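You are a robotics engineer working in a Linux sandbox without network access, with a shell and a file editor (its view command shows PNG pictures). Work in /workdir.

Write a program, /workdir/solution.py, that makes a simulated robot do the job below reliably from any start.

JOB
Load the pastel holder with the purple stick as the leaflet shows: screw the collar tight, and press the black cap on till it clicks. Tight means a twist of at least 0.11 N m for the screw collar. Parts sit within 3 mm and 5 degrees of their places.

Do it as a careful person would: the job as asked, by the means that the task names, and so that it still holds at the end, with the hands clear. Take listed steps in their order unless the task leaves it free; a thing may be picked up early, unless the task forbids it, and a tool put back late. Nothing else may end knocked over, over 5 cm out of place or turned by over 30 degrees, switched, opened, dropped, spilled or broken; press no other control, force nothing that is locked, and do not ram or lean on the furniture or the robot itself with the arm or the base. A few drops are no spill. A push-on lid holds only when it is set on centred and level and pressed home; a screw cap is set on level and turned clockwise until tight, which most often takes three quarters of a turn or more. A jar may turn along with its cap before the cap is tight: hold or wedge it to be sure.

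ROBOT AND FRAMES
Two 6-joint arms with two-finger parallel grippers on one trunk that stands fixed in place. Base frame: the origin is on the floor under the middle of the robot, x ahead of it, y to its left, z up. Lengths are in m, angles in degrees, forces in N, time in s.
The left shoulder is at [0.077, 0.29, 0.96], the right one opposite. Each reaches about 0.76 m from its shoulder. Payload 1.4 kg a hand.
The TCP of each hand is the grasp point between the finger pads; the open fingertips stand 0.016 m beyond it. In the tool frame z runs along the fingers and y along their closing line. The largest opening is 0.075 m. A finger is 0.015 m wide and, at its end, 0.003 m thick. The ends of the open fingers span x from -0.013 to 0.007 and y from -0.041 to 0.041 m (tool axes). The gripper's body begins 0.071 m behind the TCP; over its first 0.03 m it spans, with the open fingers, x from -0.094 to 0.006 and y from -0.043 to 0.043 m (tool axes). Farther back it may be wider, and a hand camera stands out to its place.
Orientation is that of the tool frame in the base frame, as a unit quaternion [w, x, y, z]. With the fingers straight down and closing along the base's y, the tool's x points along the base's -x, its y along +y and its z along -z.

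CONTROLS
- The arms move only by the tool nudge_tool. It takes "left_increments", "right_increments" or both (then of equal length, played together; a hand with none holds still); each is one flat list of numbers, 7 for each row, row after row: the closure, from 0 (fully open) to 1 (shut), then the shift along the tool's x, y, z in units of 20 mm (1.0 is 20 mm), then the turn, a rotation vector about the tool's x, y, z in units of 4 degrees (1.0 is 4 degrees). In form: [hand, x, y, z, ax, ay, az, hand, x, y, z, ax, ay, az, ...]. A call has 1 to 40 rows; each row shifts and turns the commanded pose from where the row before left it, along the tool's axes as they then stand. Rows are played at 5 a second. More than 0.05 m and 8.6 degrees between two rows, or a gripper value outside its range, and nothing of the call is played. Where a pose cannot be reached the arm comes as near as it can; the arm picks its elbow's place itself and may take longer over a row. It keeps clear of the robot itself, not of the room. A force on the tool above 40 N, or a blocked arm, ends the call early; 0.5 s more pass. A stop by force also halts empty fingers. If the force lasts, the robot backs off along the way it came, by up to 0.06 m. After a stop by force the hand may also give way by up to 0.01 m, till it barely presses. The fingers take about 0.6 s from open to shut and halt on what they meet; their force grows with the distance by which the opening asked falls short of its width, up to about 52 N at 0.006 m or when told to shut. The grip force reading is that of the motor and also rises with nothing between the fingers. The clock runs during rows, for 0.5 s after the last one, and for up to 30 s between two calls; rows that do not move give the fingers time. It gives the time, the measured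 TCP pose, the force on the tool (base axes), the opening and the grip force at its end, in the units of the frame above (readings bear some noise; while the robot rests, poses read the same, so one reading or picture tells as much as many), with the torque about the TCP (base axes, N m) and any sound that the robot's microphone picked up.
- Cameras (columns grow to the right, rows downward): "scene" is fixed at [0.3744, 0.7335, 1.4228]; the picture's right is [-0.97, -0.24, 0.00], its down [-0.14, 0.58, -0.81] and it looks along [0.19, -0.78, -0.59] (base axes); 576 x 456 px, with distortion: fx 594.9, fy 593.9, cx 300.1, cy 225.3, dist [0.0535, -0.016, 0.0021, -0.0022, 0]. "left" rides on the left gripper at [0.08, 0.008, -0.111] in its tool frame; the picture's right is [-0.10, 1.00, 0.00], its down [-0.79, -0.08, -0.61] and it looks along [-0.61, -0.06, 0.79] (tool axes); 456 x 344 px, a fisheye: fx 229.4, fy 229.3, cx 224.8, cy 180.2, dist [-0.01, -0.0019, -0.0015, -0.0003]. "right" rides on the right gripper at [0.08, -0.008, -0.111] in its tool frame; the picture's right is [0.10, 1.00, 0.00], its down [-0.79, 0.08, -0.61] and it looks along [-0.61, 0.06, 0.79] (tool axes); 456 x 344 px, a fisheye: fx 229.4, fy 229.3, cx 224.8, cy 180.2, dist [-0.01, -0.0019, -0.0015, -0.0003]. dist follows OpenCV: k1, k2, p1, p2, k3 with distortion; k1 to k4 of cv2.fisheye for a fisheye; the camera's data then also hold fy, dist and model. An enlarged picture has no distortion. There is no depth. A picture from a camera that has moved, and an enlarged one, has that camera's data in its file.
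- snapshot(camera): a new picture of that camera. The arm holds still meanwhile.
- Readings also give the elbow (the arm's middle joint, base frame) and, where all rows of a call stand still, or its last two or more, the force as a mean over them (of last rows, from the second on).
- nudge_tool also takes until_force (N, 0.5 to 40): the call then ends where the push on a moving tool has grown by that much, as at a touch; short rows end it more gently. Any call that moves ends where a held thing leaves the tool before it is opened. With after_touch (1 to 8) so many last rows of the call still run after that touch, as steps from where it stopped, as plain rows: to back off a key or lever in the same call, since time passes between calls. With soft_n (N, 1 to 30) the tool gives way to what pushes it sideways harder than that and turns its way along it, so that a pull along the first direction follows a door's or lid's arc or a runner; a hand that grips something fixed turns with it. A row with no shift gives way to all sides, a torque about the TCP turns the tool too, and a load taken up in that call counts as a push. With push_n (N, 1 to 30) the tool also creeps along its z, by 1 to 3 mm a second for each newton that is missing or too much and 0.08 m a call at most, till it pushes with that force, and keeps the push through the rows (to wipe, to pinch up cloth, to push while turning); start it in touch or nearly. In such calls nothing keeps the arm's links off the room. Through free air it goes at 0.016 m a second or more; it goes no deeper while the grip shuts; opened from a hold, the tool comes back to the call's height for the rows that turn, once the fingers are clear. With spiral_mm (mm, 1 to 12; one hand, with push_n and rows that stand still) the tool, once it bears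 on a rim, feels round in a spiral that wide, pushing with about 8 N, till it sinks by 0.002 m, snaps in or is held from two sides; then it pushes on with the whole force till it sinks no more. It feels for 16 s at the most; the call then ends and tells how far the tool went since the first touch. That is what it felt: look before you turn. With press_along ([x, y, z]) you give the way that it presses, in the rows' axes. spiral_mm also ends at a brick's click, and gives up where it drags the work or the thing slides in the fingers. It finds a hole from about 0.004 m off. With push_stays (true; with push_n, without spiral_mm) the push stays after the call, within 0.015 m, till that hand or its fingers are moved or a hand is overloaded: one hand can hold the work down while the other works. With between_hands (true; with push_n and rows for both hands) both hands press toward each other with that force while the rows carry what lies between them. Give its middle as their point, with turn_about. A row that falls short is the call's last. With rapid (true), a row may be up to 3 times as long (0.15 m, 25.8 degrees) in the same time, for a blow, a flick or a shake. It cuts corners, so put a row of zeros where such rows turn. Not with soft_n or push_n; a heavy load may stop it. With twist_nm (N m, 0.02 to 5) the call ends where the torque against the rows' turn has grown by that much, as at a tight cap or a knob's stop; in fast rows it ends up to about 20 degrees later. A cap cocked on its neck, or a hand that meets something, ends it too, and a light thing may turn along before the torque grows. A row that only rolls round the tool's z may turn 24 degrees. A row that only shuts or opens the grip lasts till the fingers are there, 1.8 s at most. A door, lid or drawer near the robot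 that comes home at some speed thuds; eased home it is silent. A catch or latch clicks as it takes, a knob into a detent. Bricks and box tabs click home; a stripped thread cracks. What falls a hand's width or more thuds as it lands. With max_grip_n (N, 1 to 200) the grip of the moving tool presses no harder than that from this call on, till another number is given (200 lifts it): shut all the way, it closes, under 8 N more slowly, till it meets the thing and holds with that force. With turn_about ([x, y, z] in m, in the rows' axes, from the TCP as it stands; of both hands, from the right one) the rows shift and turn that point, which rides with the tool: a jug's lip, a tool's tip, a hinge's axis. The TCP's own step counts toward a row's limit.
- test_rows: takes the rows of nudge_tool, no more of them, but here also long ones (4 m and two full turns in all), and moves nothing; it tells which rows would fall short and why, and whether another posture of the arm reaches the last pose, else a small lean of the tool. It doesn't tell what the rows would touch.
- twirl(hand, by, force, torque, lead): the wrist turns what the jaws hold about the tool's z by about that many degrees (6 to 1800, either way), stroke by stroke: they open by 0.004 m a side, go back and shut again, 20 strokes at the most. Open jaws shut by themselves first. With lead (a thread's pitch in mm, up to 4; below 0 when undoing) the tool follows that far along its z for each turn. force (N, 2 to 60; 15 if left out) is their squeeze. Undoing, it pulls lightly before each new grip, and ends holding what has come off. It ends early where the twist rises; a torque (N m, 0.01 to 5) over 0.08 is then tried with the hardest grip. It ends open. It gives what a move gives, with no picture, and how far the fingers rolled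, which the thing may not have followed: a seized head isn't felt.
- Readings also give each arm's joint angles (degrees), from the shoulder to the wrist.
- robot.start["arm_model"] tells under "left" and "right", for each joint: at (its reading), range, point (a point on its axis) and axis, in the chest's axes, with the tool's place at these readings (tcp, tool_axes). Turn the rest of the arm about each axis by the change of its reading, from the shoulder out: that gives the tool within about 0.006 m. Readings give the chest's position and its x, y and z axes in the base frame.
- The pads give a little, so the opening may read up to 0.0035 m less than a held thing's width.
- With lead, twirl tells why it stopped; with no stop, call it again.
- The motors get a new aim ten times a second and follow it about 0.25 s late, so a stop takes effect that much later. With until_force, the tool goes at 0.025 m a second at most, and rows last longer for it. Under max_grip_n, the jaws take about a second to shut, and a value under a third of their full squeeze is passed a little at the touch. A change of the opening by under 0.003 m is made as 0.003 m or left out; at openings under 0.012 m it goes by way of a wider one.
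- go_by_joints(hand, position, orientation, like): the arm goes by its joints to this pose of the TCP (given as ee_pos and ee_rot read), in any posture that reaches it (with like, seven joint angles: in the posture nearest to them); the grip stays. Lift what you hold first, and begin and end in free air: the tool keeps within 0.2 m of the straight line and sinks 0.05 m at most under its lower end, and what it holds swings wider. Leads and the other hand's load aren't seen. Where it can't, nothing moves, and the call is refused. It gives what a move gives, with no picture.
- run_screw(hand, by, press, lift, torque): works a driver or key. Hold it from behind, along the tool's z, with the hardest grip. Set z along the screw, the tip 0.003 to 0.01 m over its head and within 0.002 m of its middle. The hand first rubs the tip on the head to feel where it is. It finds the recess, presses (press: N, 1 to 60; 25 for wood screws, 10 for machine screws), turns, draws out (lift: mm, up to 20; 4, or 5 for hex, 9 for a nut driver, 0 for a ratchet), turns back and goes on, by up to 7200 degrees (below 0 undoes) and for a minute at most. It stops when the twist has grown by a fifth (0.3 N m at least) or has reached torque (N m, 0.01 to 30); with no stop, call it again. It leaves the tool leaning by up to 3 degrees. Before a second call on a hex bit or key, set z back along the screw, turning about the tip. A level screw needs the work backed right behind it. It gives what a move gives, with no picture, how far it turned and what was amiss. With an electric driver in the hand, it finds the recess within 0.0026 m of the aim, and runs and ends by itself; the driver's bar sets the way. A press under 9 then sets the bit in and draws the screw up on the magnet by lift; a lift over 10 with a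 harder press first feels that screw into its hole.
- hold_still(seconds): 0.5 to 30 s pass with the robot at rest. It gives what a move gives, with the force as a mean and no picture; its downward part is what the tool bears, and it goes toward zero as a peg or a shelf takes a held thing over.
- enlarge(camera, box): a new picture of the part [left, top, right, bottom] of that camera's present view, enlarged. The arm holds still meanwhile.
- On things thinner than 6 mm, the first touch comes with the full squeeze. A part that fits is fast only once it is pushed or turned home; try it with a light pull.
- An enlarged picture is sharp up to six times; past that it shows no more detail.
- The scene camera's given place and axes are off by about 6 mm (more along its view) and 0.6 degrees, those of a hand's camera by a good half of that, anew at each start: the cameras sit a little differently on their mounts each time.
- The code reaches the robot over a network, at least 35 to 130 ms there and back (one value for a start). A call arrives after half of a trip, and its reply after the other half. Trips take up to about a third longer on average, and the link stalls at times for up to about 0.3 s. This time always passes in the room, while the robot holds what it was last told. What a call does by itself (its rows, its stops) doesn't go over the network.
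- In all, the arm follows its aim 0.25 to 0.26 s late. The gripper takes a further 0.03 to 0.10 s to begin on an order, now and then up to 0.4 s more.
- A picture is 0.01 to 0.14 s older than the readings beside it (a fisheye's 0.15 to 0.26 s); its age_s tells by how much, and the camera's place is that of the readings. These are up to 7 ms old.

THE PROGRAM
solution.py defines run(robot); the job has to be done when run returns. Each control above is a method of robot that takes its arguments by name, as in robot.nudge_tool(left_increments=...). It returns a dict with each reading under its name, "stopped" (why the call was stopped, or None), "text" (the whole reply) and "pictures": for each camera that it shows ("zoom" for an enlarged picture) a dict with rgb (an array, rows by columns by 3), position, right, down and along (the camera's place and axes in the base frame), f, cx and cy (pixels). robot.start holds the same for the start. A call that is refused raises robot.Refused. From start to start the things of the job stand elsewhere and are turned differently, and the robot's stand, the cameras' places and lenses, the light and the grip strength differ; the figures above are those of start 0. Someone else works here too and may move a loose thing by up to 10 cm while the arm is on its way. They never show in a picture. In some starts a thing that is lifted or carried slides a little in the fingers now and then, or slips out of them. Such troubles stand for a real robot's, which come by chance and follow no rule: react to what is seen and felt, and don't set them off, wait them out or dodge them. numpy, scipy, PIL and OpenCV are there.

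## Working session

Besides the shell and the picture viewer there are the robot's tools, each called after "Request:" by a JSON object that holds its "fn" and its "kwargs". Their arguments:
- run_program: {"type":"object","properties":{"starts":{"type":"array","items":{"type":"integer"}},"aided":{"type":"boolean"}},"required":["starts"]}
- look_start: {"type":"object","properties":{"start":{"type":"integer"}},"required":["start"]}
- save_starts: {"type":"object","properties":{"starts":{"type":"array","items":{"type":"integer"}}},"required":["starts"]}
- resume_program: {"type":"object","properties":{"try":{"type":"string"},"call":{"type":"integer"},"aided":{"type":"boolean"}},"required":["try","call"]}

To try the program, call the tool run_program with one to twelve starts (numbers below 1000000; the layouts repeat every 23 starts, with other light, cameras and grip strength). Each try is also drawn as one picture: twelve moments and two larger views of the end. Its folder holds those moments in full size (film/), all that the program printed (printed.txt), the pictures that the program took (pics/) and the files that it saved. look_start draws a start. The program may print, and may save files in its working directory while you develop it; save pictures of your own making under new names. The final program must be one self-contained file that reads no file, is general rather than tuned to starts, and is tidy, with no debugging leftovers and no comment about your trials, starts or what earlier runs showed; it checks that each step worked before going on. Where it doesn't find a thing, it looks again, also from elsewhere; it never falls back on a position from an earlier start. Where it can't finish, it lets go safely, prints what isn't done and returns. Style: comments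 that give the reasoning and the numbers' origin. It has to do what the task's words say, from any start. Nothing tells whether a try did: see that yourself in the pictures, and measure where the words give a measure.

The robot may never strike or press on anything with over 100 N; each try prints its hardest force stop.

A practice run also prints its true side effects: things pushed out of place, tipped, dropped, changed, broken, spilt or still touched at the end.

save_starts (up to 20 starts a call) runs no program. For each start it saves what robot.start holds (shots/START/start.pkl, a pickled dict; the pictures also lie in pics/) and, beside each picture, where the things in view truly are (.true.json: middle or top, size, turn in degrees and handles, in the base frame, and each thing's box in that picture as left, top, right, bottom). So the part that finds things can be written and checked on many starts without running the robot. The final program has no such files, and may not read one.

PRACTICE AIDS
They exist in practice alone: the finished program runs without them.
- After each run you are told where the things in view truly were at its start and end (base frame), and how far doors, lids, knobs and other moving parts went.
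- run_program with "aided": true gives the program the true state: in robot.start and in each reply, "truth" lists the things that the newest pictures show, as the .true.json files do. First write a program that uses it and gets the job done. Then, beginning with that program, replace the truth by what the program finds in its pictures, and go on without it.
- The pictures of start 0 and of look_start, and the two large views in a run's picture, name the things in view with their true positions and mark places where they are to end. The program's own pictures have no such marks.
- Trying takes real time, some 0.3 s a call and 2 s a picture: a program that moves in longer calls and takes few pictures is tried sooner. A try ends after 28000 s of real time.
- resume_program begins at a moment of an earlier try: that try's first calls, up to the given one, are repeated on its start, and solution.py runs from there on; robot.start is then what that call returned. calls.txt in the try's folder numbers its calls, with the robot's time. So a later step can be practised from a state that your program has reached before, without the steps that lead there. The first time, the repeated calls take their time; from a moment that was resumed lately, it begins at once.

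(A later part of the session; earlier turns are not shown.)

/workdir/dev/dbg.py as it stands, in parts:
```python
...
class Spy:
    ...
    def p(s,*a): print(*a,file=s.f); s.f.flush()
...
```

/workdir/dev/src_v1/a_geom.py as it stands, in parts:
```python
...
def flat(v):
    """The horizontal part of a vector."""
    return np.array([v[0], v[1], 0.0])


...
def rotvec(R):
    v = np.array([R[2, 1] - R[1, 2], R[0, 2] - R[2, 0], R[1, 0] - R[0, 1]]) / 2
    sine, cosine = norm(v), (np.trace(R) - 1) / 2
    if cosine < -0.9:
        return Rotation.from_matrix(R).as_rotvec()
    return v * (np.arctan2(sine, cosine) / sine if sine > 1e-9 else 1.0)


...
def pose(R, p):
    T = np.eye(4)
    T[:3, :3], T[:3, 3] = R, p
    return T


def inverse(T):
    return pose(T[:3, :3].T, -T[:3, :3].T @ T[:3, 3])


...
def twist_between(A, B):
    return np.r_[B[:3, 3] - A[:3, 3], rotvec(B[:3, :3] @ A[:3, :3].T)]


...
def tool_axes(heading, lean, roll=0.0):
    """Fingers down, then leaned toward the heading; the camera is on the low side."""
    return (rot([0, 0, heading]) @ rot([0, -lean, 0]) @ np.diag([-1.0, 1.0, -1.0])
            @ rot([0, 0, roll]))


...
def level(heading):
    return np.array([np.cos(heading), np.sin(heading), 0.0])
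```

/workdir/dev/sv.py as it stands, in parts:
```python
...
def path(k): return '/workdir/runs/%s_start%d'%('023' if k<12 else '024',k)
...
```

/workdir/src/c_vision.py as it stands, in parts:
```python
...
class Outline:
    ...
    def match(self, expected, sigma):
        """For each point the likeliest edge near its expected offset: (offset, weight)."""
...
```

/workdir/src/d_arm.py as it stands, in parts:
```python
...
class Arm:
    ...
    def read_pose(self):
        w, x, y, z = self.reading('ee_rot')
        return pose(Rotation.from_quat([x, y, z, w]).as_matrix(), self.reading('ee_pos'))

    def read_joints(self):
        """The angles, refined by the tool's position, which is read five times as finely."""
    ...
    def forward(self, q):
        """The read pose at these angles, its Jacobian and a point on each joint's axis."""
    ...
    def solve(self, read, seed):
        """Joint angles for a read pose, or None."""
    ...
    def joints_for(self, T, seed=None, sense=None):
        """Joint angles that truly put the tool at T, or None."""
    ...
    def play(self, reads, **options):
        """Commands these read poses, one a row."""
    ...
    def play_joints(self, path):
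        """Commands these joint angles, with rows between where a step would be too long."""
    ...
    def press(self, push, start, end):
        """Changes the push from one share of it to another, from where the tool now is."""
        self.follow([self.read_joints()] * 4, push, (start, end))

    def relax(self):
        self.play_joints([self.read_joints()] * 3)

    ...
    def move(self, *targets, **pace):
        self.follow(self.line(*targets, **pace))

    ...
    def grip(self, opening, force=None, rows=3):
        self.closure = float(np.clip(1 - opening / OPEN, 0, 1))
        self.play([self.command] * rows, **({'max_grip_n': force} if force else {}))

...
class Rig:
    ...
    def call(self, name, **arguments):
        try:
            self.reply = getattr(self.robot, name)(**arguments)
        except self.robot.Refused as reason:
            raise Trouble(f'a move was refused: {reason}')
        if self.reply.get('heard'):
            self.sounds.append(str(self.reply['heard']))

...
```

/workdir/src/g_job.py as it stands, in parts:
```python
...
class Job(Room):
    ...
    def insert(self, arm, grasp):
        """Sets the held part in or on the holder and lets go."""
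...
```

```bash
cd /workdir/runs/025_start15; sed -n 76,150p log.txt | cut -c1-160; echo ......; sed -n 546,625p log.txt | cut -c1-160
```

```text
> take right collet[ 546.3 -109.9  762.5][  1.2   0.4 100. ] T[-4.6 -1.7 14.3] z[ 57.2  20.8 -79.3] x[-74.6 -27.1 -60.9] #45
   #46 t78 r [ 542.3 -136.1  813.2] F [-2.5 -0.5 -0.6] M [-0.02, -0.03, 0.0] op 38/0  
  < calibrate 50 cpu 0.0
> confirm right collet[ 546.3 -109.9  762.5][  1.2   0.4 100. ] #47
  REFIT 5 collet[ 550.6 -108.   759. ][  0.   0. 100.] (26.1853, 0.5318)
< confirm collet[ 550.6 -108.   759. ][  0.   0. 100.] cpu 0.1
   #49 t80 r [ 554.1 -130.7  801.3] F [-0.7 -0.2 -0.1] M [-0.01, 0.01, 0.0] op 38/0  
> confirm right collet[ 550.6 -108.   759. ][  0.   0. 100.] #49
  REFIT 6 collet[ 549.6 -107.4  759. ][  0.    0.1 100. ] (27.4969, 0.5410)
< confirm collet[ 549.6 -107.4  759. ][  0.    0.1 100. ] cpu 0.1
   #51 t82 r [ 557.1 -128.2  778.6] F [0.6 0.2 1.2] M [0.0, 0.01, -0.01] op 38/0  
  < miss 0.0050 cpu 0.0
   #52 t84 r [ 562.9 -125.9  781.8] F [ 0.7  0.2 -0. ] M [0.02, 0.0, -0.02] op 38/0  
   #53 t85 r [ 562.9 -126.4  781.7] F [ 1.   0.2 -0.2] M [-0.02, 0.0, 0.04] op 38/0  
  < miss 0.0019 cpu 0.0
   #54 t87 r [ 561.5 -125.6  781.3] F [0.9 0.6 0. ] M [0.04, 0.0, -0.02] op 38/0  
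   #55 t89 r [ 561.4 -125.5  781.3] F [ 1.1  0.8 -0.4] M [0.0, -0.02, -0.02] op 38/0  
  < miss 0.0004 cpu 0.0
   #56 t91 r [ 557.9 -126.1  772.1] F [-1.   0.7  1.4] M [-0.03, 0.03, -0.01] op 38/0  
   #57 t92 r [ 556.8 -126.   769.3] F [-1.2 -1.4  2.4] M [-0.03, 0.0, 0.02] op 38/0  
   #58 t93 r [ 557.  -126.   769.8] F [0.5 0.3 0.1] M [-0.01, 0.0, 0.0] op 38/0  
  < sink -0.0009 cpu 0.0
   #59 t96 r [ 557.  -126.   769.9] F [0.8 0.4 0.3] M [0.0, 0.02, 0.03] op 18/20  
   #60 t98 r [ 555.5 -126.3  805.3] F [-1.4 -0.8 -0.7] M [0.0, -0.01, -0.03] op 18/19  
< take None cpu 0.3
> insert right T[-4.2 -2.4 14.3] z[ 52.7  30.4 -79.3] x[-68.7 -39.7 -60.9] #60
   #61 t101 r [515.5 -53.  903.4] F [ 1.6  1.9 -0.4] M [0.01, -0.01, 0.01] op 18/19  
   #62 t103 r [512.2 -54.4 888. ] F [-2.1 -1.5 -1.1] M [0.01, 0.0, 0.03] op 18/20  
  < calibrate 86 cpu 0.0
   #64 t106 l [467.8  23.7 954.6] F [-1.2  0.4 -0.4] M [0.04, 0.03, 0.05] op 75/0  
  < calibrate 67 cpu 0.0
  FIT 7 [53.  73.5]
        collet[501.3 -35.9 879.4][  2.2   1.7 100. ] true [510. -55. 881.] 1
        barrel[507.9 -30.9 798.7][ -0.1   0.3 100. ] true [517. -50. 800.] 0
  < miss 0.0115 cpu 0.0
  < miss 0.0115 cpu 0.0
   #68 t109 r [522.4 -48.5 894.5] F [0.8 0.5 0.4] M [0.05, 0.0, 0.01] op 18/19  
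   #69 t110 r [522.7 -48.8 894.5] F [-0.1  0.6  0.1] M [-0.01, 0.02, -0.01] op 18/20  
  < miss 0.0016 cpu 0.0
   #70 t112 r [521.6 -48.5 894. ] F [ 1.3  1.  -0.1] M [0.02, -0.03, 0.01] op 18/19  
   #71 t113 r [521.6 -48.4 893.9] F [-0.1  0.1 -0.3] M [0.0, 0.01, 0.03] op 18/20  
  < miss 0.0003 cpu 0.0
  FIT 8 [62.6 75.4]
        collet[510.7 -29.8 884.6][ -2.   -2.1 100. ] true [519. -47. 885.] 2
        barrel[508.7 -32.6 799.5][  0.   -0.1 100. ] true [517. -50. 800.] 0
  < miss 0.0017 cpu 0.0
  < miss 0.0017 cpu 0.0
   #74 t116 r [521.1 -50.5 893.2] F [ 0.3 -0.  -0.4] M [0.02, -0.07, 0.02] op 18/20  
   #75 t117 r [521.  -50.3 893.3] F [-0.4 -0.1 -0.1] M [0.01, -0.04, 0.01] op 18/20  
  < miss 0.0014 cpu 0.0
   #76 t119 r [523.2 -49.8 894.4] F [0.6 0.1 0.1] M [0.02, -0.06, 0.01] op 18/19  
   #77 t120 r [523.4 -50.2 894.4] F [-0.1 -0.1 -0.3] M [0.02, -0.01, 0.0] op 18/20  
  < miss 0.0013 cpu 0.0
   #78 t122 r [521.  -49.9 893.2] F [-0.6 -0.  -0.6] M [0.04, 0.0, 0.03] op 18/19  
   #79 t123 r [520.8 -49.7 893.3] F [-0.2  0.2 -0.2] M [0.02, -0.02, -0.02] op 18/20  
  < miss 0.0016 cpu 0.0
   #80 t126 r [520.9 -50.8 893.1] F [-1.2 -0.4 -0.5] M [0.06, 0.01, 0.02] op 18/20  
   #81 t127 r [520.8 -50.6 893.2] F [-0.8 -0.3 -0.5] M [-0.01, 0.01, 0.01] op 18/20  
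  < miss 0.0017 cpu 0.0
   #82 t129 r [523.7 -49.3 894.7] F [ 0.1  0.6 -0.1] M [0.01, -0.03, -0.04] op 18/20  
   #83 t130 r [523.9 -49.4 894.6] F [-0.1  0.1 -0.3] M [-0.02, 0.04, -0.01] op 18/20  
  < miss 0.0017 cpu 0.0
   #84 t132 r [522.6 -49.8 894.3] F [ 0.1  0.6 -0.5] M [0.06, -0.02, 0.01] op 18/19  
   #85 t133 r [522.5 -49.6 894.3] F [ 0.3  0.5 -0.2] M [0.04, 0.01, 0.02] op 18/20  
  FIT 9 [63.5 74.8]
        collet[511.8 -31.  882.5][-2.8 -1.8 99.9] true [520. -48. 883.] 2
        barrel[508.9 -33.  799.5][  0.  -0. 100.] true [517. -50. 800.] 0
   #88 t136 r [518.7 -50.8 872.8] F [0.  0.3 0.9] M [0.01, 0.0, -0.01] op 18/20  
   #89 t138 r [518.6 -50.5 873.1] F [0.7 0.3 0.7] M [-0.02, 0.01, 0.04] op 18/20  
  < sink -0.0002 cpu 0.0
   #90 t139 r [520.4 -51.1 867.5] F [-0.6 -0.6 -0.1] M [0.01, -0.03, -0.02] op 18/19  
   #91 t140 r [520.4 -51.3 867.6] F [-0.   0.5 -0.3] M [0.03, 0.02, 0.0] op 27/0  
   #92 t141 r [520.2 -51.  867.6] F [ 0.8  0.3 -0.1] M [-0.01, 0.01, 0.01] op 37/0  
   #93 t144 r [509.2 -58.2 913.3] F [-0.2  0.7 -0.5] M [0.0, 0.0, 0.02] op 37/0  
< insert None cpu 0.9
......
> insert right T[-5.1 -6.1  5. ] z[ 63.7  75.9 -13.1] x[ -8.4 -10.  -99.1] #333
   #334 t622 r [515.  -56.5 933.1] F [ 0.7  1.  -1.6] M [0.06, 0.02, -0.03] op 27/19  
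   #335 t623 r [512.5 -55.1 922.3] F [ 0.5 -0.4  0.1] M [-0.03, 0.06, 0.01] op 27/19  
  < calibrate 9 cpu 0.0
   #337 t627 l [432.1  14.3 921.2] F [-0.5  0.5 -0.8] M [0.03, 0.01, 0.02] op 75/0  
  < calibrate 111 cpu 0.0
  FIT 29 [65.8 82.6 17.1 74.6 64.8]
        cap[505.7 -29.6 921. ][-4.1 -6.7 99.7] true [517. -49. 920.] 5
        barrel[506.4 -31.  801.5][ -0.   1. 100.] true [517. -50. 800.] 0
        collet[506.5 -30.6 851.9][ -0.    0.8 100. ] true [517. -49. 851.] 0
        stick[506.6 -30.5 868.6][  1.1  -0.2 100. ] true [518. -50. 867.] 0
        collar[506.4 -30.4 861.4][ -0.6   1.  100. ] true [517. -50. 861.] 0
   #341 t630 r [513.4 -56.  932.4] F [ 1.1  0.3 -0.7] M [0.03, 0.03, -0.01] op 27/19  
  FIT 30 [73.4 84.4  0.  75.6 62.4]
        cap[506.4 -30.3 930.1][ -1.6  -0.4 100. ] true [517. -50. 930.] 1
        barrel[506.1 -30.9 800.8][ -0.1   1.  100. ] true [517. -50. 800.] 0
        collet[506.2 -30.5 851.3][ -0.1   0.8 100. ] true [517. -49. 851.] 0
        stick[506.3 -30.5 868. ][  1.6  -0.1 100. ] true [518. -50. 867.] 0
        collar[506.  -30.3 860.9][ -0.8   0.9 100. ] true [517. -50. 861.] 0
  < miss 0.0017 cpu 0.0
   #344 t632 r [513.2 -55.7 932. ] F [ 1.8  0.1 -0.6] M [0.01, -0.05, 0.02] op 27/19  
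   #345 t634 r [512.1 -55.8 929.9] F [ 0.5  0.1 -1.1] M [0.02, -0.02, -0.01] op 27/19  
  < miss 0.0031 cpu 0.0
   #346 t636 r [514.  -56.9 930. ] F [ 1.6  0.5 -0.1] M [-0.01, 0.01, 0.04] op 27/19  
   #347 t637 r [514.  -56.9 930. ] F [ 0.9  0.2 -0.7] M [0.05, -0.03, 0.01] op 27/19  
  < miss 0.0019 cpu 0.0
   #348 t639 r [514.3 -57.1 931. ] F [ 1.4  0.6 -0.5] M [0.03, -0.02, 0.02] op 27/19  
   #349 t640 r [514.1 -57.3 930.3] F [ 0.6  0.2 -1.1] M [0.06, -0.04, 0.0] op 27/19  
  < miss 0.0021 cpu 0.0
   #350 t642 r [517.6 -54.3 936.8] F [ 1.5  0.5 -0.2] M [0.05, 0.0, 0.0] op 27/18  
   #351 t643 r [516.6 -54.4 935. ] F [-0.1  0.  -0.9] M [0.03, -0.02, 0.05] op 27/18  
  < miss 0.0014 cpu 0.0
   #352 t646 r [514.6 -54.8 914.4] F [-1.7 -0.1  1.4] M [0.01, -0.01, 0.0] op 27/18  
   #353 t648 r [514.4 -55.2 912.2] F [-1.4 -1.1  1.1] M [0.02, -0.03, 0.01] op 27/19  
   #354 t649 r [513.4 -56.  910.5] F [ 0.7  0.3 -0.9] M [0.04, -0.03, -0.03] op 27/18  
  < sink -0.0011 cpu 0.0
   #355 t650 r [509.1 -56.4 900.5] F [ 0.  -0.4  1. ] M [-0.01, 0.01, 0.02] op 27/18  
  FIT 31 [73.2 81.4  0.   0.  63.1]
        cap[501.9 -31.6 897.6][ 3.9  2.5 99.9] true [513. -51. 896.] 4
        barrel[506.3 -30.4 801.7][ -1.1   0.1 100. ] true [517. -50. 801.] 0
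        collet[506.  -30.6 852.2][ -0.7  -0.2 100. ] true [517. -49. 851.] 0
        stick[506.1 -30.7 869. ][  0.9  -1.1 100. ] true [516. -50. 868.] 2
        collar[505.8 -30.5 861.9][ -1.2  -0.4 100. ] true [517. -50. 861.] 0
  < miss 0.0050 cpu 0.0
  < miss 0.0050 cpu 0.0
   #358 t653 r [513.1 -54.7 905.1] F [ 1.8  0.8 -0.2] M [0.05, -0.03, 0.0] op 27/18  
   #359 t654 r [511.8 -55.  902.9] F [ 0.8  0.1 -1.1] M [0.03, -0.06, 0.02] op 27/19  
  < miss 0.0026 cpu 0.0
   #360 t656 r [512.8 -55.4 903.4] F [ 2.1  0.2 -0.6] M [0.04, -0.01, 0.05] op 27/18  
   #361 t658 r [512.1 -56.2 901.6] F [ 1.2  0.2 -1.2] M [0.04, -0.02, 0.01] op 27/18  
  < miss 0.0028 cpu 0.0
   #362 t660 r [514.3 -54.6 905. ] F [ 1.6  0.5 -0.4] M [0.02, 0.02, 0.0] op 27/18  
   #363 t661 r [513.9 -54.2 904.7] F [ 0.5  0.2 -0.4] M [0.03, 0.0, 0.02] op 27/18  
  < miss 0.0013 cpu 0.0
   #364 t663 r [514.3 -55.5 904.2] F [ 1.6  0.6 -0.8] M [0.0, -0.08, 0.04] op 27/19  
   #365 t664 r [512.8 -55.6 901.9] F [-0.2  0.  -1.1] M [0.04, -0.02, -0.01] op 27/19  
  < miss 0.0023 cpu 0.0
   #366 t666 r [514.9 -55.8 903.8] F [ 1.6  0.7 -0.3] M [0.04, -0.01, 0.0] op 27/19  
   #367 t668 r [514.2 -56.2 902.6] F [ 0.7  0.4 -1. ] M [0.03, -0.06, -0.03] op 27/19  
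  < miss 0.0018 cpu 0.0
   #368 t670 r [513.5 -55.1 901.9] F [ 1.9  0.9 -1. ] M [0.04, -0.02, 0.03] op 27/19  
   #369 t671 r [513.5 -55.2 901.5] F [ 1.3  0.3 -1.1] M [0.0, -0.02, -0.01] op 27/19  
  FIT 32 [75.5 84.6  0.   0.  61.7]
        cap[505.3 -30.4 897.7][ 7.   4.1 99.7] true [517. -50. 897.] 6
        barrel[506.6 -30.4 801. ][ -0.4   0.3 100. ] true [518. -50. 800.] 0
        collet[506.6 -30.5 851.5][ -0.1   0.  100. ] true [517. -49. 851.] 0
        stick[506.8 -30.6 868.3][  1.6  -0.9 100. ] true [518. -50. 867.] 0
        collar[506.5 -30.4 861.2][ -0.6   0.1 100. ] true [518. -50. 861.] 0
  < miss 0.0031 cpu 0.0
  < miss 0.0031 cpu 0.0
   #372 t673 r [515.9 -54.1 905. ] F [ 1.4  0.6 -0.3] M [0.04, -0.01, -0.01] op 27/19  
   #373 t674 r [515.1 -54.7 903.2] F [ 0.7 -0.1 -1.2] M [0.04, -0.07, 0.02] op 27/18  
  < miss 0.0018 cpu 0.0
   #374 t676 r [515.  -53.9 903.6] F [ 2.3  0.3 -0.8] M [0.04, 0.0, 0.01] op 27/18  
   #375 t678 r [514.9 -53.9 903.5] F [ 1.5  0.3 -0.7] M [0.0, -0.01, 0.03] op 27/18  
  < miss 0.0020 cpu 0.0
   #376 t680 r [517.1 -53.1 906.1] F [ 1.2  0.6 -0.7] M [0.03, -0.03, 0.01] op 27/18  
   #377 t681 r [515.9 -53.3 904. ] F [ 0.5  0.3 -1.1] M [0.02, -0.05, 0.02] op 27/18  
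  < miss 0.0014 cpu 0.0
   #378 t683 r [514.5 -54.7 901.4] F [ 2.2  0.5 -0.7] M [0.0, -0.02, 0.04] op 27/19  
```

```bash
cd /workdir/dev; cat > t51.py <<'E'
import re,sys,numpy as np
np.set_printoptions(precision=2,suppress=True,linewidth=220)
for run in sys.argv[1:]:
    L=open(f'/workdir/runs/{run}/log.txt').read().split('\n')
    def parse(l):
        m=re.match(r'\s+#(\d+) t(\d+) (\w) \[(.*?)\] F \[(.*?)\] M \[(.*?)\]',l)
        if m: return int(m[1]),m[3],np.array(m[4].split(),float),np.array(m[5].split(),float),np.array(m[6].split(','),float)
    rows=[]
    for i,l in enumerate(L):
        if '< miss' in l and i+3<len(L):
            a,b=parse(L[i+1]),parse(L[i+2])
            if a and b and '< miss' in L[i+3]: rows.append((b[0],b[1],b[2]-a[2],b[3],b[4]))
    print(run)
    g=[]
    for r in rows+[(10**9,)]:
        if g and r[0]-g[-1][0]>9:
            print(g[0][0],g[-1][0],g[0][1],len(g),'move',np.mean([x[2] for x in g],0),'F',np.mean([x[3] for x in g],0),'M',np.mean([x[4] for x in g],0)); g=[]
        g.append(r)
E
python t51.py 025_start15 025_start3 025_start6 025_start12; sed -n 1,12p /workdir/runs/025_start15/calls.txt | cut -c1-250
```

```text
025_start15
53 55 r 2 move [-0.05 -0.2  -0.05] F [ 1.05  0.5  -0.3 ] M [-0.01 -0.01  0.01]
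69 83 r 7 move [ 0.04 -0.01  0.01] F [-0.26  0.07 -0.23] M [0. 0. 0.]
105 107 r 2 move [0.05 0.   0.05] F [ 0.25  0.25 -0.2 ] M [-0.04 -0.01 -0.01]
121 143 r 10 move [-0.1   0.05 -0.05] F [-0.2   0.09 -0.18] M [-0.   -0.01 -0.  ]
164 166 r 2 move [ 0.05 -0.05  0.  ] F [-0.1 -0.1  0.1] M [ 0.01  0.01 -0.03]
179 212 r 10 move [-0.04 -0.03 -0.22] F [ 0.31  0.15 -0.17] M [ 0.02 -0.01 -0.  ]
328 328 r 1 move [-2.4 -0.2 -0.5] F [ 2.3  0.4 -0.6] M [ 0.01 -0.03 -0.01]
345 390 r 15 move [-0.76 -0.17 -1.36] F [ 0.58  0.17 -0.93] M [ 0.03 -0.03  0.01]
404 416 r 6 move [-0.28  0.08 -0.52] F [ 1.33  0.25 -0.97] M [ 0.02 -0.03  0.04]
432 440 r 5 move [-0.82 -0.42  0.02] F [-2.14 -1.24 -1.18] M [ 0.03 -0.    0.  ]
025_start3
53 53 r 1 move [-0.1  0.3  0.1] F [ 1.   0.5 -0.2] M [0.02 0.01 0.01]
67 81 r 7 move [-0.16 -0.2  -0.11] F [ 0.04 -0.1  -0.09] M [-0.   -0.   -0.02]
025_start6
136 136 r 1 move [0.  0.5 0. ] F [-0.4 -1.   0. ] M [ 0.01 -0.02  0.02]
149 165 r 8 move [-0.09  0.24 -0.02] F [-0.08  0.   -0.23] M [ 0.  0. -0.]
025_start12
1 0.1 s snapshot
2 3.0 s nudge_tool
3 5.2 s nudge_tool
4 5.4 s enlarge
5 5.5 s snapshot
6 8.0 s nudge_tool
7 8.2 s snapshot
8 11.3 s nudge_tool
9 11.4 s snapshot
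10 15.7 s nudge_tool
11 19.2 s nudge_tool
12 19.3 s enlarge
```

```bash
cd /workdir; cat > solution.py <<'E'
import sys; sys.path.insert(0,'/workdir/dev')
from dbg import *
np.set_printoptions(precision=2,suppress=True,linewidth=220)
def run(robot):
    spy=Spy(robot); spy.quiet=True; g=Rig(spy); a=g.arms['right']; s=a.side
    P=flat(a.base)+.45*level(-.25*s)+.95*UP
    def T(h,l=45): return pose(tool_axes(h*DEG,l*DEG),P)
    q0=a.joints_for(T(10))
    def meas(tag):
        a.play_joints(list(np.linspace(a.read_joints(),q0,6)[1:])+[q0]); a.relax(); W=[]
        for i in range(10):
            g.call('hold_still',seconds=1.0); W.append(np.r_[g.reply.get('right_mean force',g.reply['right_contact_force']),g.reply['right_ft_torque']])
        q=a.read_joints(); J=a.forward(q)[1]; qc=a.solve(a.command,q)
        spy.p(tag,'W',np.mean(W,0),'off deg',(J.T@np.mean(W,0)/STIFFNESS-(qc-q))/DEG,'cmd-q',(qc-q)/DEG)
    meas('first'); spy.p(g.reply['text'])
    meas('again')
    for i in range(20): a.play([a.command]*2)
    meas('still calls')
    for i in range(6):
        a.move(*[T(h) for h in range(-25,91,5)],turn=7*DEG); a.move(*[T(h) for h in range(90,-26,-5)],turn=6*DEG)
    spy.p(g.reply['text'])
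    meas('arcs to 90')
    for i in range(6):
        a.move(*[T(h) for h in range(-25,41,5)],turn=7*DEG); a.move(*[T(h) for h in range(40,-26,-5)],turn=6*DEG)
    meas('arcs to 40')
    for i in range(6):
        a.grip(0.03,200,rows=2); a.grip(0.06,rows=1)
    meas('grips')
    from scipy.spatial.transform import Rotation as Ro
    x,y,z,w=Ro.from_matrix(a.command[:3,:3]).as_quat(); t=g.reply['t']
    like=list(g.reply['right_joint angles'])
    g.call('go_by_joints',hand='right',position=[float(v) for v in a.command[:3,3]],orientation=[w,x,y,z],like=like)
    spy.p(g.reply['text'],g.reply['t']-t, a.command[:3,3])
    meas('go_by_joints')
E
```

```text
(no output)
```

Request:
{"fn": "run_program", "kwargs": {"starts": [15], "aided": true}}

```text
start 15: the program ran to its end; ended at 296 s after 141 calls; force stops 0; side effects: none; picture: runs/027_start15/film.png
truly, at the start (base frame, m): collet middle [0.556, -0.129, 0.762], turned -23.0 degrees; purple pastel stick middle [0.416, 0.071, 0.775], turned 81.0 degrees; screw collar middle [0.47, -0.3, 0.755], turned 111.0 degrees; holder cap middle [0.397, -0.244, 0.762], turned -45.0 degrees; orange pastel stick middle [0.487, 0.025, 0.775], turned -90.0 degrees; teal pastel stick middle [0.487, 0.125, 0.775], turned -90.0 degrees; holder barrel middle [0.517, -0.05, 0.8], turned -90.0 degrees; loading board middle [0.487, -0.05, 0.76], turned -90.0 degrees
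truly, at the end (base frame, m): collet middle [0.556, -0.129, 0.762], turned -23.0 degrees; purple pastel stick middle [0.416, 0.071, 0.775], turned 81.0 degrees; screw collar middle [0.47, -0.3, 0.755], turned 111.0 degrees; holder cap middle [0.397, -0.244, 0.762], turned -45.0 degrees; holder barrel middle [0.517, -0.05, 0.8], turned -90.0 degrees; loading board middle [0.487, -0.05, 0.76], turned -90.0 degrees; orange pastel stick middle [0.487, 0.025, 0.775], turned -90.0 degrees; holder leaflet middle [0.768, -0.078, 0.873], turned -91.0 degrees; teal pastel stick middle [0.487, 0.125, 0.775], turned -90.0 degrees
```

```bash
cd /workdir; cat $(ls -d runs/* | tail -1)/log.txt | cut -c1-300
```

```text
first W [-0.31 -0.22  0.27 -0.    0.01  0.01] off deg [-0.1  -0.07  0.02  0.03 -0.   -0.09] cmd-q [ 0.06 -0.02 -0.02  0.19  0.1   0.01]
t: 20.3
left_ee_pos: [0.2706, 0.0424, 1.0069]
left_ee_rot: [0.006, 0.005, 1.0, 0.002]
left_contact_force: [-0.3, 1.1, 0.3]
left_mean force: [-0.04, -0.01, 0.05]
left_ft_torque: [0.01, -0.04, 0.01]
left_opening: 0.0751
left_grasp_force: 0.1
left_joint angles: [45.7, 20.4, 0.0, 74.2, 85.1, 90.7, 45.1]
left_elbow: [0.138, 0.2201, 1.207]
right_ee_pos: [0.5042, -0.1873, 0.9651]
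right_ee_rot: [0.398, -0.073, 0.913, 0.042]
right_contact_force: [-0.9, 0.4, -0.2]
right_mean force: [-0.54, -0.16, 0.07]
right_ft_torque: [-0.01, -0.01, 0.0]
right_opening: 0.0751
right_grasp_force: 0.2
right_joint angles: [15.0, 10.2, 0.0, 107.1, 15.5, 93.2, 4.4]
right_elbow: [0.124, -0.2831, 1.2199]
chest position: [-0.0001, -0.0001, 0.9599]
chest axes: [[1.0, 0.0, 0.0], [0.0, 1.0, 0.0], [0.0, 0.0, 1.0]]
again W [ 0.16 -0.17  0.06 -0.   -0.01  0.  ] off deg [-0.11 -0.04 -0.04 -0.2   0.08 -0.02] cmd-q [ 0.05  0.02 -0.   -0.    0.1  -0.05]
still calls W [-0.19 -0.06 -0.02 -0.    0.   -0.  ] off deg [-0.16  0.02  0.04  0.26 -0.08 -0.06] cmd-q [ 0.15 -0.01  0.01  0.01  0.11  0.05]
t: 154.1
left_ee_pos: [0.2706, 0.0424, 1.007]
left_ee_rot: [0.006, 0.005, 1.0, 0.002]
left_contact_force: [0.6, -0.8, 0.1]
left_ft_torque: [-0.02, -0.03, -0.02]
left_opening: 0.0751
left_grasp_force: 0.0
left_joint angles: [45.7, 20.4, 0.0, 74.2, 85.1, 90.6, 45.1]
left_elbow: [0.138, 0.2201, 1.207]
right_ee_pos: [0.5008, -0.1844, 0.9491]
right_ee_rot: [0.382, 0.197, 0.9, -0.075]
right_contact_force: [-1.5, -1.2, -0.9]
right_ft_torque: [0.0, -0.03, 0.03]
right_opening: 0.0751
right_grasp_force: 0.1
right_joint angles: [22.7, 17.6, 0.0, 98.7, 28.2, 121.1, 37.2]
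right_elbow: [0.152, -0.2611, 1.2119]
right joints allow a turn about the tool's z of: [80.0, -160.0]
chest position: [-0.0001, -0.0001, 0.9599]
chest axes: [[1.0, 0.0, 0.0], [0.0, 1.0, 0.0], [0.0, 0.0, 1.0]]
arcs to 90 W [ 0.96  0.55  0.82 -0.01  0.04 -0.02] off deg [ 0.05 -0.12 -0.16 -1.84 -0.3  -0.02] cmd-q [ 0.03 -0.11 -0.24  0.22  0.1   0.21]
arcs to 40 W [ 0.01  0.16  0.71 -0.03  0.04 -0.01] off deg [ 0.04 -0.06 -0.01 -0.71 -0.18 -0.32] cmd-q [ 0.   -0.14 -0.16  0.35  0.16  0.3 ]
grips W [-0.19  0.12  0.69 -0.01  0.03 -0.01] off deg [ 0.04 -0.07 -0.04 -0.21  0.    0.14] cmd-q [ 0.01 -0.12 -0.09  0.02 -0.11 -0.09]
t: 276.4
left_ee_pos: [0.2706, 0.0424, 1.007]
left_ee_rot: [0.006, 0.005, 1.0, 0.002]
left_contact_force: [-0.1, 0.2, 0.0]
left_ft_torque: [0.0, 0.0, 0.01]
left_opening: 0.0751
left_grasp_force: 0.1
left_joint angles: [45.7, 20.4, 0.0, 74.2, 85.1, 90.6, 45.1]
left_elbow: [0.138, 0.2201, 1.207]
right_ee_pos: [0.5038, -0.187, 0.9433]
right_ee_rot: [0.384, -0.077, 0.92, 0.031]
right_contact_force: [1.2, 0.2, 0.4]
right_ft_torque: [0.0, 0.01, -0.03]
right_opening: 0.0603
right_grasp_force: 0.1
right_joint angles: [15.5, 12.6, 0.0, 108.2, 14.1, 94.3, 4.1]
right_elbow: [0.1351, -0.2788, 1.218]
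chest position: [-0.0001, -0.0001, 0.9599]
chest axes: [[1.0, 0.0, 0.0], [0.0, 1.0, 0.0], [0.0, 0.0, 1.0]] 0.7999999999999545 [ 0.5  -0.19  0.94]
go_by_joints W [-1.01 -0.12  0.07  0.02 -0.01  0.  ] off deg [ 0.04 -0.25  0.03  1.11 -0.03  0.08] cmd-q [ 0.    0.23  0.14 -0.08 -0.13 -0.01]
```

```bash
cd /workdir/runs/025_start15; sed -n 406,545p log.txt | cut -c1-170 | awk 'NR<30 || NR>66'
```

```text
> screw #223
> sweep [610.9 785.4] 2.0071 #223
< sweep (right, 0.7854, 1.5708, -0.4363) cpu 0.1
   #224 t331 l [ 283.2  193.  1010.3] F [-0.7  0.4 -0.5] M [-0.06, 0.02, -0.02] op 75/0  
   #225 t335 r [505.  -46.8 915.9] F [0.6 0.3 0.7] M [0.0, 0.0, 0.03] op 60/0  
  < calibrate 74 cpu 0.0
   #227 t343 r [515.6 -73.  912.2] F [2.8 1.3 0.4] M [-0.03, 0.02, 0.0] op 60/0  
  < calibrate 80 cpu 0.0
   #229 t345 r [515.  -60.  866.1] F [-0.7 -0.3  0.8] M [-0.02, 0.05, 0.0] op 60/0  
   #230 t346 r [514.8 -59.7 866.2] F [ 0.5 -0.2  0.1] M [-0.05, 0.06, 0.02] op 33/51  
   #231 t348 r [514.1 -61.  864.2] F [ 2.7  0.  10.6] M [-0.05, 0.01, 0.04] op 33/51  
   #232 t354 r [513.5 -47.2 865.5] F [-3.7 -2.7  8.9] M [0.03, -0.01, 0.07] op 33/51  
   #233 t356 r [514.9 -46.9 867.8] F [ 0.3 -0.1  0.6] M [0.04, 0.03, -0.01] op 33/51  
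   #234 t357 r [514.8 -46.6 867.8] F [-0.6 -0.9  0.2] M [0.02, -0.02, 0.0] op 60/0  
   #235 t363 r [517.2 -58.6 867. ] F [1.5 0.3 0.3] M [-0.02, 0.01, -0.01] op 60/0  
   #236 t364 r [517.1 -58.7 867. ] F [-1.9 -0.3  0.2] M [-0.04, -0.02, -0.04] op 33/51  
   #237 t366 r [516.6 -60.4 865. ] F [-0.3 -0.1  8.1] M [0.08, -0.02, -0.03] op 33/51  
   #238 t372 r [514.8 -47.2 866.2] F [-3.3 -2.5 10.4] M [0.01, -0.01, 0.06] op 33/51  
   #239 t373 r [516.5 -47.9 868.6] F [0.4 1.1 1.8] M [0.02, 0.06, -0.01] op 33/51  
   #240 t374 r [516.4 -47.6 868.5] F [-0.8 -0.8 -0.1] M [0.04, -0.03, -0.01] op 60/0  
   #241 t381 r [518.7 -59.7 867.7] F [-1.6  0.6  0.5] M [0.0, -0.03, -0.02] op 60/0  
   #242 t382 r [518.5 -59.9 867.7] F [-1.7  0.1  0. ] M [-0.01, -0.03, -0.02] op 33/51  
   #243 t384 r [517.5 -60.4 865.4] F [0.  0.4 8.2] M [0.09, -0.08, 0.02] op 33/51  
   #244 t390 r [513.5 -48.  866.6] F [-3.6 -2.4  9.3] M [-0.01, 0.03, 0.05] op 33/51  
   #245 t391 r [515.2 -48.3 869.2] F [-0.2  1.1  2.6] M [0.01, 0.03, -0.03] op 33/51  
   #246 t392 r [514.9 -47.9 869.2] F [1.3 1.5 0.6] M [0.0, -0.01, -0.03] op 60/0  
   #247 t399 r [518.1 -59.1 866.9] F [-3.2  0.2 -0.5] M [-0.03, -0.03, -0.02] op 60/0  
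   #248 t400 r [517.4 -59.  866.8] F [-3.3 -0.4  0.1] M [0.01, -0.03, -0.01] op 33/51  
   #249 t402 r [516.7 -60.1 864.6] F [0.8 0.4 9.1] M [-0.01, 0.03, 0.0] op 33/51  
   #287 t518 r [514.8 -45.9 865.3] F [-0.8 -1.4  1.1] M [0.08, -0.03, -0.02] op 33/51  
   #288 t519 r [514.7 -46.  865.3] F [-0.6 -1.1  0.1] M [0.05, -0.03, -0.07] op 60/0  
   #289 t525 r [516.  -59.8 863.6] F [1.6 0.5 0.8] M [-0.03, -0.02, -0.07] op 60/0  
   #290 t526 r [516.1 -59.9 863.5] F [-0.4  0.1 -0.2] M [0.0, -0.02, -0.04] op 33/50  
   #291 t528 r [515.  -61.5 861.4] F [ 3.4  0.9 10. ] M [-0.01, -0.01, 0.04] op 33/51  
   #292 t534 r [513.6 -46.5 863.2] F [-2.5 -3.6  8.8] M [0.06, 0.0, 0.13] op 33/51  
   #293 t536 r [514.6 -46.6 865.6] F [0.  0.2 1.4] M [0.03, 0.0, -0.03] op 33/51  
   #294 t536 r [513.7 -47.2 865.2] F [-0.9 -1.1 -0.2] M [0.0, -0.02, -0.01] op 60/0  
   #295 t539 r [499.4 -40.6 911.8] F [-1.  -0.5  0.1] M [0.03, -0.03, 0.01] op 60/0  
< screw None cpu 4.7
> tighten #295
> sweep [523.6 610.9 698.1] 0.6981 #295
< sweep (left, 0.6109, -0.2618, -0.9599) cpu 0.2
   #296 t545 r [ 276.2 -228.7 1013.8] F [-1.5  0.1 -0.7] M [0.01, -0.02, -0.03] op 60/0  
   #297 t550 l [509.3 -45.9 908.3] F [ 0.9 -0.9  1.1] M [-0.05, 0.0, 0.01] op 60/0  
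   #298 t552 l [513.  -49.6 863.7] F [-2.3  0.9  0. ] M [0.03, -0.01, -0.03] op 60/0  
   #299 t554 l [513.1 -49.6 863.7] F [-1.4  1.5 -0.1] M [0.01, -0.03, -0.05] op 33/51  
   #300 t556 l [511.4 -50.9 861.4] F [-0.7  0.2 10. ] M [0.16, 0.14, 0.03] op 33/51  
   #301 t557 l [513.5 -53.1 859.2] F [-1.6  1.7 19.4] M [0.2, 0.21, -0.01] op 33/50  
   #302 t559 l [513.7 -53.6 858.9] F [-2.3  2.1 20.6] M [0.18, 0.14, 0.06] op 33/50  
   #303 t562 l [521.1 -51.  857.7] F [-8.4  5.5 20.1] M [0.04, 0.09, 0.3] op 33/50  
   #304 t564 l [521.1 -52.9 862.4] F [0.7 0.1 3. ] M [-0.04, -0.06, -0.04] op 33/50  
   #305 t565 l [519.  -51.3 858.4] F [ 1.9 -1.2  1.3] M [0.01, 0.01, 0.0] op 60/0  
   #306 t568 l [515.1 -50.6 867.1] F [-3.5  2.9 -0.1] M [-0.04, -0.03, -0.02] op 60/0  
   #307 t569 l [514.7 -50.2 867.5] F [-1.9  2.  -0.4] M [0.03, 0.0, -0.02] op 33/51  
   #308 t571 l [513.5 -51.4 864.9] F [-2.5  2.4 10.4] M [0.12, 0.12, 0.0] op 33/51  
   #309 t573 l [516.5 -54.  862.9] F [-4.4  4.4 17.3] M [0.18, 0.09, 0.03] op 33/51  
   #310 t574 l [517.5 -54.4 863. ] F [-6.4  5.2 19. ] M [0.24, 0.12, 0.04] op 33/51  
   #311 t577 l [523.8 -51.8 861.2] F [-8.5  4.8 21.3] M [0.12, 0.08, 0.28] op 33/51  
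   #312 t579 l [524.9 -53.2 866.2] F [-1.4  0.7  2.5] M [0.07, -0.13, -0.02] op 33/50  
   #313 t580 l [525.  -52.9 866.1] F [ 0.6 -0.7  1.1] M [0.0, 0.04, 0.01] op 60/0  
   #314 t583 l [516.7 -43.9 911.7] F [-1.8  1.  -0.7] M [0.0, -0.01, 0.0] op 60/0  
< tighten 0.2800 cpu 2.2
> seat_of collar #314
   #315 t588 r [ 449.1 -107.8  912.1] F [ 0.5  1.3 -1.3] M [0.0, 0.04, -0.03] op 75/0  
  < calibrate 49 cpu 0.0
  FIT 26 [58.8 86.3  0.  85. ]
        collar[506.  -33.1 861.6][ -0.6   0.5 100. ] true [517. -50. 861.] 0
        barrel[506.3 -33.4 801.7][ -0.7   0.7 100. ] true [517. -50. 800.] 0
        collet[506.3 -33.3 852.1][ -0.2   0.3 100. ] true [517. -49. 851.] 0
        stick[506.4 -33.3 868.6][ -0.4  -0.  100. ] true [518. -50. 867.] 0
< seat_of (collar[506.  -33.1 861.6][ -0.6   0.5 100. ], 0.0600) cpu 0.4
   TRUE collet [517. -49. 851.] y87 t0 | stick [518. -50. 867.] y166 t0 | collar [517. -50. 861.] y-92 t0 | cap [ 396. -246.  762.] y-138 t90 | barrel [517. -50. 800.] y1
< fasten None cpu 7.4
CHECKPOINT g_cap call 318
> fit cap #318
> track_board #318
  < board_shift T[ 0.9 -0.3  0. ] z[  0.   0. 100.] x[100.  -0.   0.] cpu 0.0
< track_board None cpu 0.0
> plan cap[ 386.7 -225.6  761.6][ 67.  -74.3   0.1] True #319
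< plan (0.2706, right, T[-5.1  6.1  5. ] z[ 63.7 -75.9 -13.1] x[ -8.4  10.  -99.1], T[-5.1 -6.1  5. ] z[ 63.7  75.9 -13.1] x[ -8.4 -10.  -99.1], None) cpu 0.6
> take right cap[ 386.7 -225.6  761.6][ 67.  -74.3   0.1] T[-5.1  6.1  5. ] z[ 63.7 -75.9 -13.1] x[ -8.4  10.  -99.1] #319
   #320 t594 l [ 278.4  193.4 1009.9] F [-0.2 -0.8  0.1] M [0.01, 0.06, 0.0] op 60/0  
   #321 t599 r [ 401.8 -252.1  814.8] F [ 2.7  0.6 -0.5] M [-0.01, 0.03, 0.0] op 46/0  
  < calibrate 57 cpu 0.0
> confirm right cap[ 386.7 -225.6  761.6][ 67.  -74.3   0.1] #322
  REFIT 27 cap[ 384.9 -227.7  761.6][ 67.2 -74.1  -0.1] (44.7389, 0.5794)
< confirm cap[ 384.9 -227.7  761.6][ 67.2 -74.1  -0.1] cpu 0.1
   #324 t601 r [ 398.1 -253.   798.9] F [-0.4  0.3 -0.3] M [-0.03, 0.02, -0.01] op 46/0  
> confirm right cap[ 384.9 -227.7  761.6][ 67.2 -74.1  -0.1] #324
  REFIT 28 cap[ 383.9 -227.9  761.6][ 67.1 -74.1  -0.1] (46.3927, 0.5879)
< confirm cap[ 383.9 -227.9  761.6][ 67.1 -74.1  -0.1] cpu 0.1
   #326 t603 r [ 395.9 -251.6  776.6] F [-1.2  0.4  0.1] M [0.0, -0.03, -0.01] op 46/0  
  < miss 0.0088 cpu 0.0
   #327 t606 r [ 405.9 -251.8  774.2] F [ 1.9  0.4 -0.6] M [0.02, 0.03, -0.02] op 46/0  
   #328 t607 r [ 403.5 -252.   773.7] F [ 2.3  0.4 -0.6] M [0.01, -0.03, -0.01] op 46/0  
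  < miss 0.0010 cpu 0.0
   #329 t608 r [ 399.8 -252.   769.5] F [-0.6  0.5  1. ] M [0.04, -0.02, 0.02] op 46/0  
   #330 t610 r [ 398.2 -252.4  766.8] F [-1.7  0.   1.5] M [0.03, -0.04, 0.01] op 46/0  
   #331 t611 r [ 396.9 -252.1  767.4] F [ 0.4  0.1 -0.1] M [0.04, 0.0, -0.03] op 46/0  
  < sink -0.0011 cpu 0.0
   #332 t614 r [ 397.  -252.   767.3] F [ 2.5 -0.  -0.1] M [0.0, 0.02, 0.01] op 27/18  
   #333 t616 r [ 396.  -251.4  811. ] F [ 1.2  0.4 -0.5] M [-0.01, 0.0, 0.02] op 27/19  
< take None cpu 0.4
```

```bash
cd /workdir; cat > solution.py <<'E'
import sys; sys.path.insert(0,'/workdir/dev')
from dbg import *
np.set_printoptions(precision=2,suppress=True,linewidth=220)
def run(robot):
    spy=Spy(robot); spy.quiet=True; g=Rig(spy); a=g.arms['right']; s=a.side
    P=flat(a.base)+.48*level(-.25*s)+.95*UP
    def T(h,l=45): return pose(tool_axes(h*DEG,l*DEG),P)
    q0=a.joints_for(T(10))
    def meas(tag):
        a.play_joints(list(np.linspace(a.read_joints(),q0,6)[1:])+[q0]); Q=[];X=[]
        for i in range(6):
            w=(-1)**i*np.array([1,-1,1,1,1,1])*3*DEG
            a.play_joints([q0+w,q0+w,q0+w*.6,q0+w*.3,q0,q0]); Q.append(a.read_joints()-q0); X.append(twist_between(a.command,a.read_pose()))
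        spy.p(tag,'q',np.mean(Q,0)/DEG,'x',np.mean(X,0)[:3]*1e3,np.mean(X,0)[3:]/DEG)
    meas('first'); meas('again')
    for i in range(8):
        a.move(*[T(h) for h in range(-25,91,5)],turn=7*DEG); a.move(*[T(h) for h in range(90,-26,-5)],turn=6*DEG)
    meas('arcs')
    for i in range(8):
        a.move(T(10)); a.grip(0.03,200,rows=2); a.press((-4*UP,PAD*UP),.25,1); a.move(T(10)); a.grip(0.06,rows=1)
    meas('presses')
    from scipy.spatial.transform import Rotation as Ro
    x,y,z,w=Ro.from_matrix(a.command[:3,:3]).as_quat(); t=g.reply['t']
    like=list(g.reply['right_joint angles'])
    g.call('go_by_joints',hand='right',position=[float(v) for v in a.command[:3,3]],orientation=[w,x,y,z],like=like)
    meas('go_by_joints')
E
```

```text
(no output)
```

Request:
{"fn": "run_program", "kwargs": {"starts": [15,3], "aided": true}}

```text
start 15: the program ran to its end; ended at 222 s after 92 calls; force stops 0; side effects: none; picture: runs/028_start15/film.png
truly, at the start (base frame, m): collet middle [0.556, -0.129, 0.762], turned -23.0 degrees; purple pastel stick middle [0.416, 0.071, 0.775], turned 81.0 degrees; screw collar middle [0.47, -0.3, 0.755], turned 111.0 degrees; holder cap middle [0.397, -0.244, 0.762], turned -45.0 degrees; orange pastel stick middle [0.487, 0.025, 0.775], turned -90.0 degrees; teal pastel stick middle [0.487, 0.125, 0.775], turned -90.0 degrees; holder barrel middle [0.517, -0.05, 0.8], turned -90.0 degrees; loading board middle [0.487, -0.05, 0.76], turned -90.0 degrees
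truly, at the end (base frame, m): collet middle [0.556, -0.129, 0.762], turned -23.0 degrees; purple pastel stick middle [0.416, 0.071, 0.775], turned 81.0 degrees; screw collar middle [0.47, -0.3, 0.755], turned 111.0 degrees; holder cap middle [0.397, -0.244, 0.762], turned -45.0 degrees; holder barrel middle [0.517, -0.05, 0.8], turned -90.0 degrees; loading board middle [0.487, -0.05, 0.76], turned -90.0 degrees; orange pastel stick middle [0.487, 0.025, 0.775], turned -90.0 degrees; holder leaflet middle [0.768, -0.078, 0.873], turned -91.0 degrees; teal pastel stick middle [0.487, 0.125, 0.775], turned -90.0 degrees

start 3: the program ran to its end; ended at 216 s after 92 calls; force stops 0; side effects: none; picture: runs/028_start3/film.png
truly, at the start (base frame, m): collet middle [0.475, -0.028, 0.762], turned -131.0 degrees; purple pastel stick middle [0.391, 0.175, 0.775], turned 81.0 degrees; screw collar middle [0.483, -0.09, 0.763], turned 124.0 degrees; holder cap middle [0.567, -0.114, 0.762], turned -97.0 degrees; orange pastel stick middle [0.487, 0.125, 0.775], turned -90.0 degrees; holder barrel middle [0.517, 0.05, 0.8], turned -90.0 degrees; loading board middle [0.487, 0.05, 0.76], turned -90.0 degrees; teal pastel stick middle [0.487, 0.225, 0.775], turned -90.0 degrees
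truly, at the end (base frame, m): collet middle [0.475, -0.028, 0.762], turned -131.0 degrees; purple pastel stick middle [0.391, 0.175, 0.775], turned 81.0 degrees; screw collar middle [0.483, -0.09, 0.763], turned 124.0 degrees; holder cap middle [0.567, -0.114, 0.762], turned -97.0 degrees; holder barrel middle [0.517, 0.05, 0.8], turned -90.0 degrees; loading board middle [0.487, 0.05, 0.76], turned -90.0 degrees; orange pastel stick middle [0.487, 0.125, 0.775], turned -90.0 degrees; holder leaflet middle [0.772, 0.026, 0.873], turned -98.0 degrees; teal pastel stick middle [0.487, 0.225, 0.775], turned -90.0 degrees; orange duster middle [0.649, -0.489, 0.755], its own corners [[0.668, -0.463, 0.741], [0.679, -0.547, 0.741], [0.608, -0.441, 0.741], [0.593, -0.378, 0.741]], 35% lying open
```

```bash
cd /workdir; cat runs/028*/log.txt | cut -c1-300
```

```text
first q [0.14 0.17 0.07 0.06 0.15 0.01] x [-0.75  0.56 -2.06] [-0.17  0.26  0.  ]
again q [ 0.08  0.13  0.3  -0.19  0.15  0.02] x [-0.72  0.06 -2.61] [-0.15  0.21 -0.07]
arcs q [ 0.28  0.52 -0.41  0.22  0.34 -0.  ] x [ 0.65  1.58 -2.  ] [-0.34  0.27  0.01]
presses q [ 0.33  0.46 -0.42  0.29  0.38  0.01] x [ 0.36  1.81 -1.6 ] [-0.34  0.25  0.03]
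go_by_joints q [ 0.    0.14  0.3  -0.19  0.05  0.04] x [-0.6  -0.29 -2.7 ] [-0.07  0.27 -0.08]
first q [-0.    0.24  0.05  0.02  0.11 -0.1 ] x [-0.19 -0.54 -2.31] [-0.23  0.26  0.  ]
again q [ 0.07  0.19  0.27 -0.05  0.23 -0.02] x [-1.04 -0.44 -3.28] [-0.3   0.33 -0.09]
arcs q [ 0.06  0.66 -0.38  0.16  0.26  0.06] x [ 1.08  0.05 -3.21] [-0.27  0.36 -0.16]
presses q [ 0.09  0.55 -0.19 -0.17  0.2  -0.05] x [ 1.3   0.45 -2.78] [-0.22  0.13 -0.05]
go_by_joints q [-0.01  0.24  0.06  0.08 -0.03  0.02] x [-0.57 -0.22 -2.63] [-0.06  0.37  0.01]
```

```bash
cd /workdir
cat > solution.py <<'E'
import sys; sys.path.insert(0,'/workdir/dev')
from dbg import *
np.set_printoptions(precision=2,suppress=True,linewidth=220)
def run(robot):
    spy=Spy(robot); spy.quiet=True; g=Rig(spy); rng=np.random.default_rng(2)
    A=list(g.arms.values())
    Q0=[a.joints_for(pose(tool_axes(-.2*a.side,l*DEG),flat(a.base)+.5*level(-.15*a.side)+.93*UP)) for a,l in zip(A,(37,82))]
    for a,q in zip(A,Q0): a.play_joints(list(np.linspace(a.read_joints(),q,10)[1:])+[q]); a.relax()
    def both(paths):
        kw={}
        for a,p in zip(A,paths):
            rows=[]
            for q in p:
                T=a.forward(q)[0]; step=inverse(a.command)@T; rows+=[0,*(step[:3,3]/.02),*(rotvec(step[:3,:3])/(4*DEG))]; a.command=T
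            kw[a.hand+'_increments']=[float(v) for v in rows]
        g.call('nudge_tool',**kw)
    USED=[[PITCH,SWIVEL],[ELBOW,SWIVEL]]
    def prof(name,q,t,w,d):
        e=t+w*d
        def B(x): return t-w*(d+x*DEG)
        if name=='A': return [B(1.1)]*3+[(B(1.1)+e)/2]+[e]*3+[t]*2
        if name=='B': return [B(1.8)]*3+[e]*3+[t]*2
        if name=='C': return [B(1.0)]*3+[e]*3+[t]*2
        if name=='D': return [B(1.1)]*3+[(B(1.1)+e)/2]+[e]+[t]*3
        if name=='E': return [B(1.1)]*3+[e]*2+[t]*3
        if name=='F': return [B(1.1)]*3+list(np.linspace(B(1.1),e+.2*DEG*w,5)[1:])+[t]*3
    for name in 'ABCDEF':
        R=[[],[]]; base=[a.read_joints() for a in A]
        for i in range(14):
            P=[];T=[];W=[]
            for k,a in enumerate(A):
                q=a.read_joints(); w=np.zeros(6); w[USED[k]]=1
                rates=a.rates(q,PAD*UP)
                for j in USED[k]: w[j]=-np.sign(rates[2,j]) if abs(rates[2,j])>.05 else 1
                t=np.where(w,base[k]+rng.uniform(-.4,.4,6)*DEG,q); T.append(t); W.append(w); P.append(prof(name,q,t,w,a.drag))
            both(P)
            for k,a in enumerate(A): R[k].append((a.read_joints()-T[k])/DEG*np.where(W[k],W[k],1))
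        for k in range(2):
            r=np.array(R[k]); spy.p(name,k,'mean',r.mean(0),'sd',r.std(0),'|',r[:,USED[k][0]])
E
```

```text
(no output)
```

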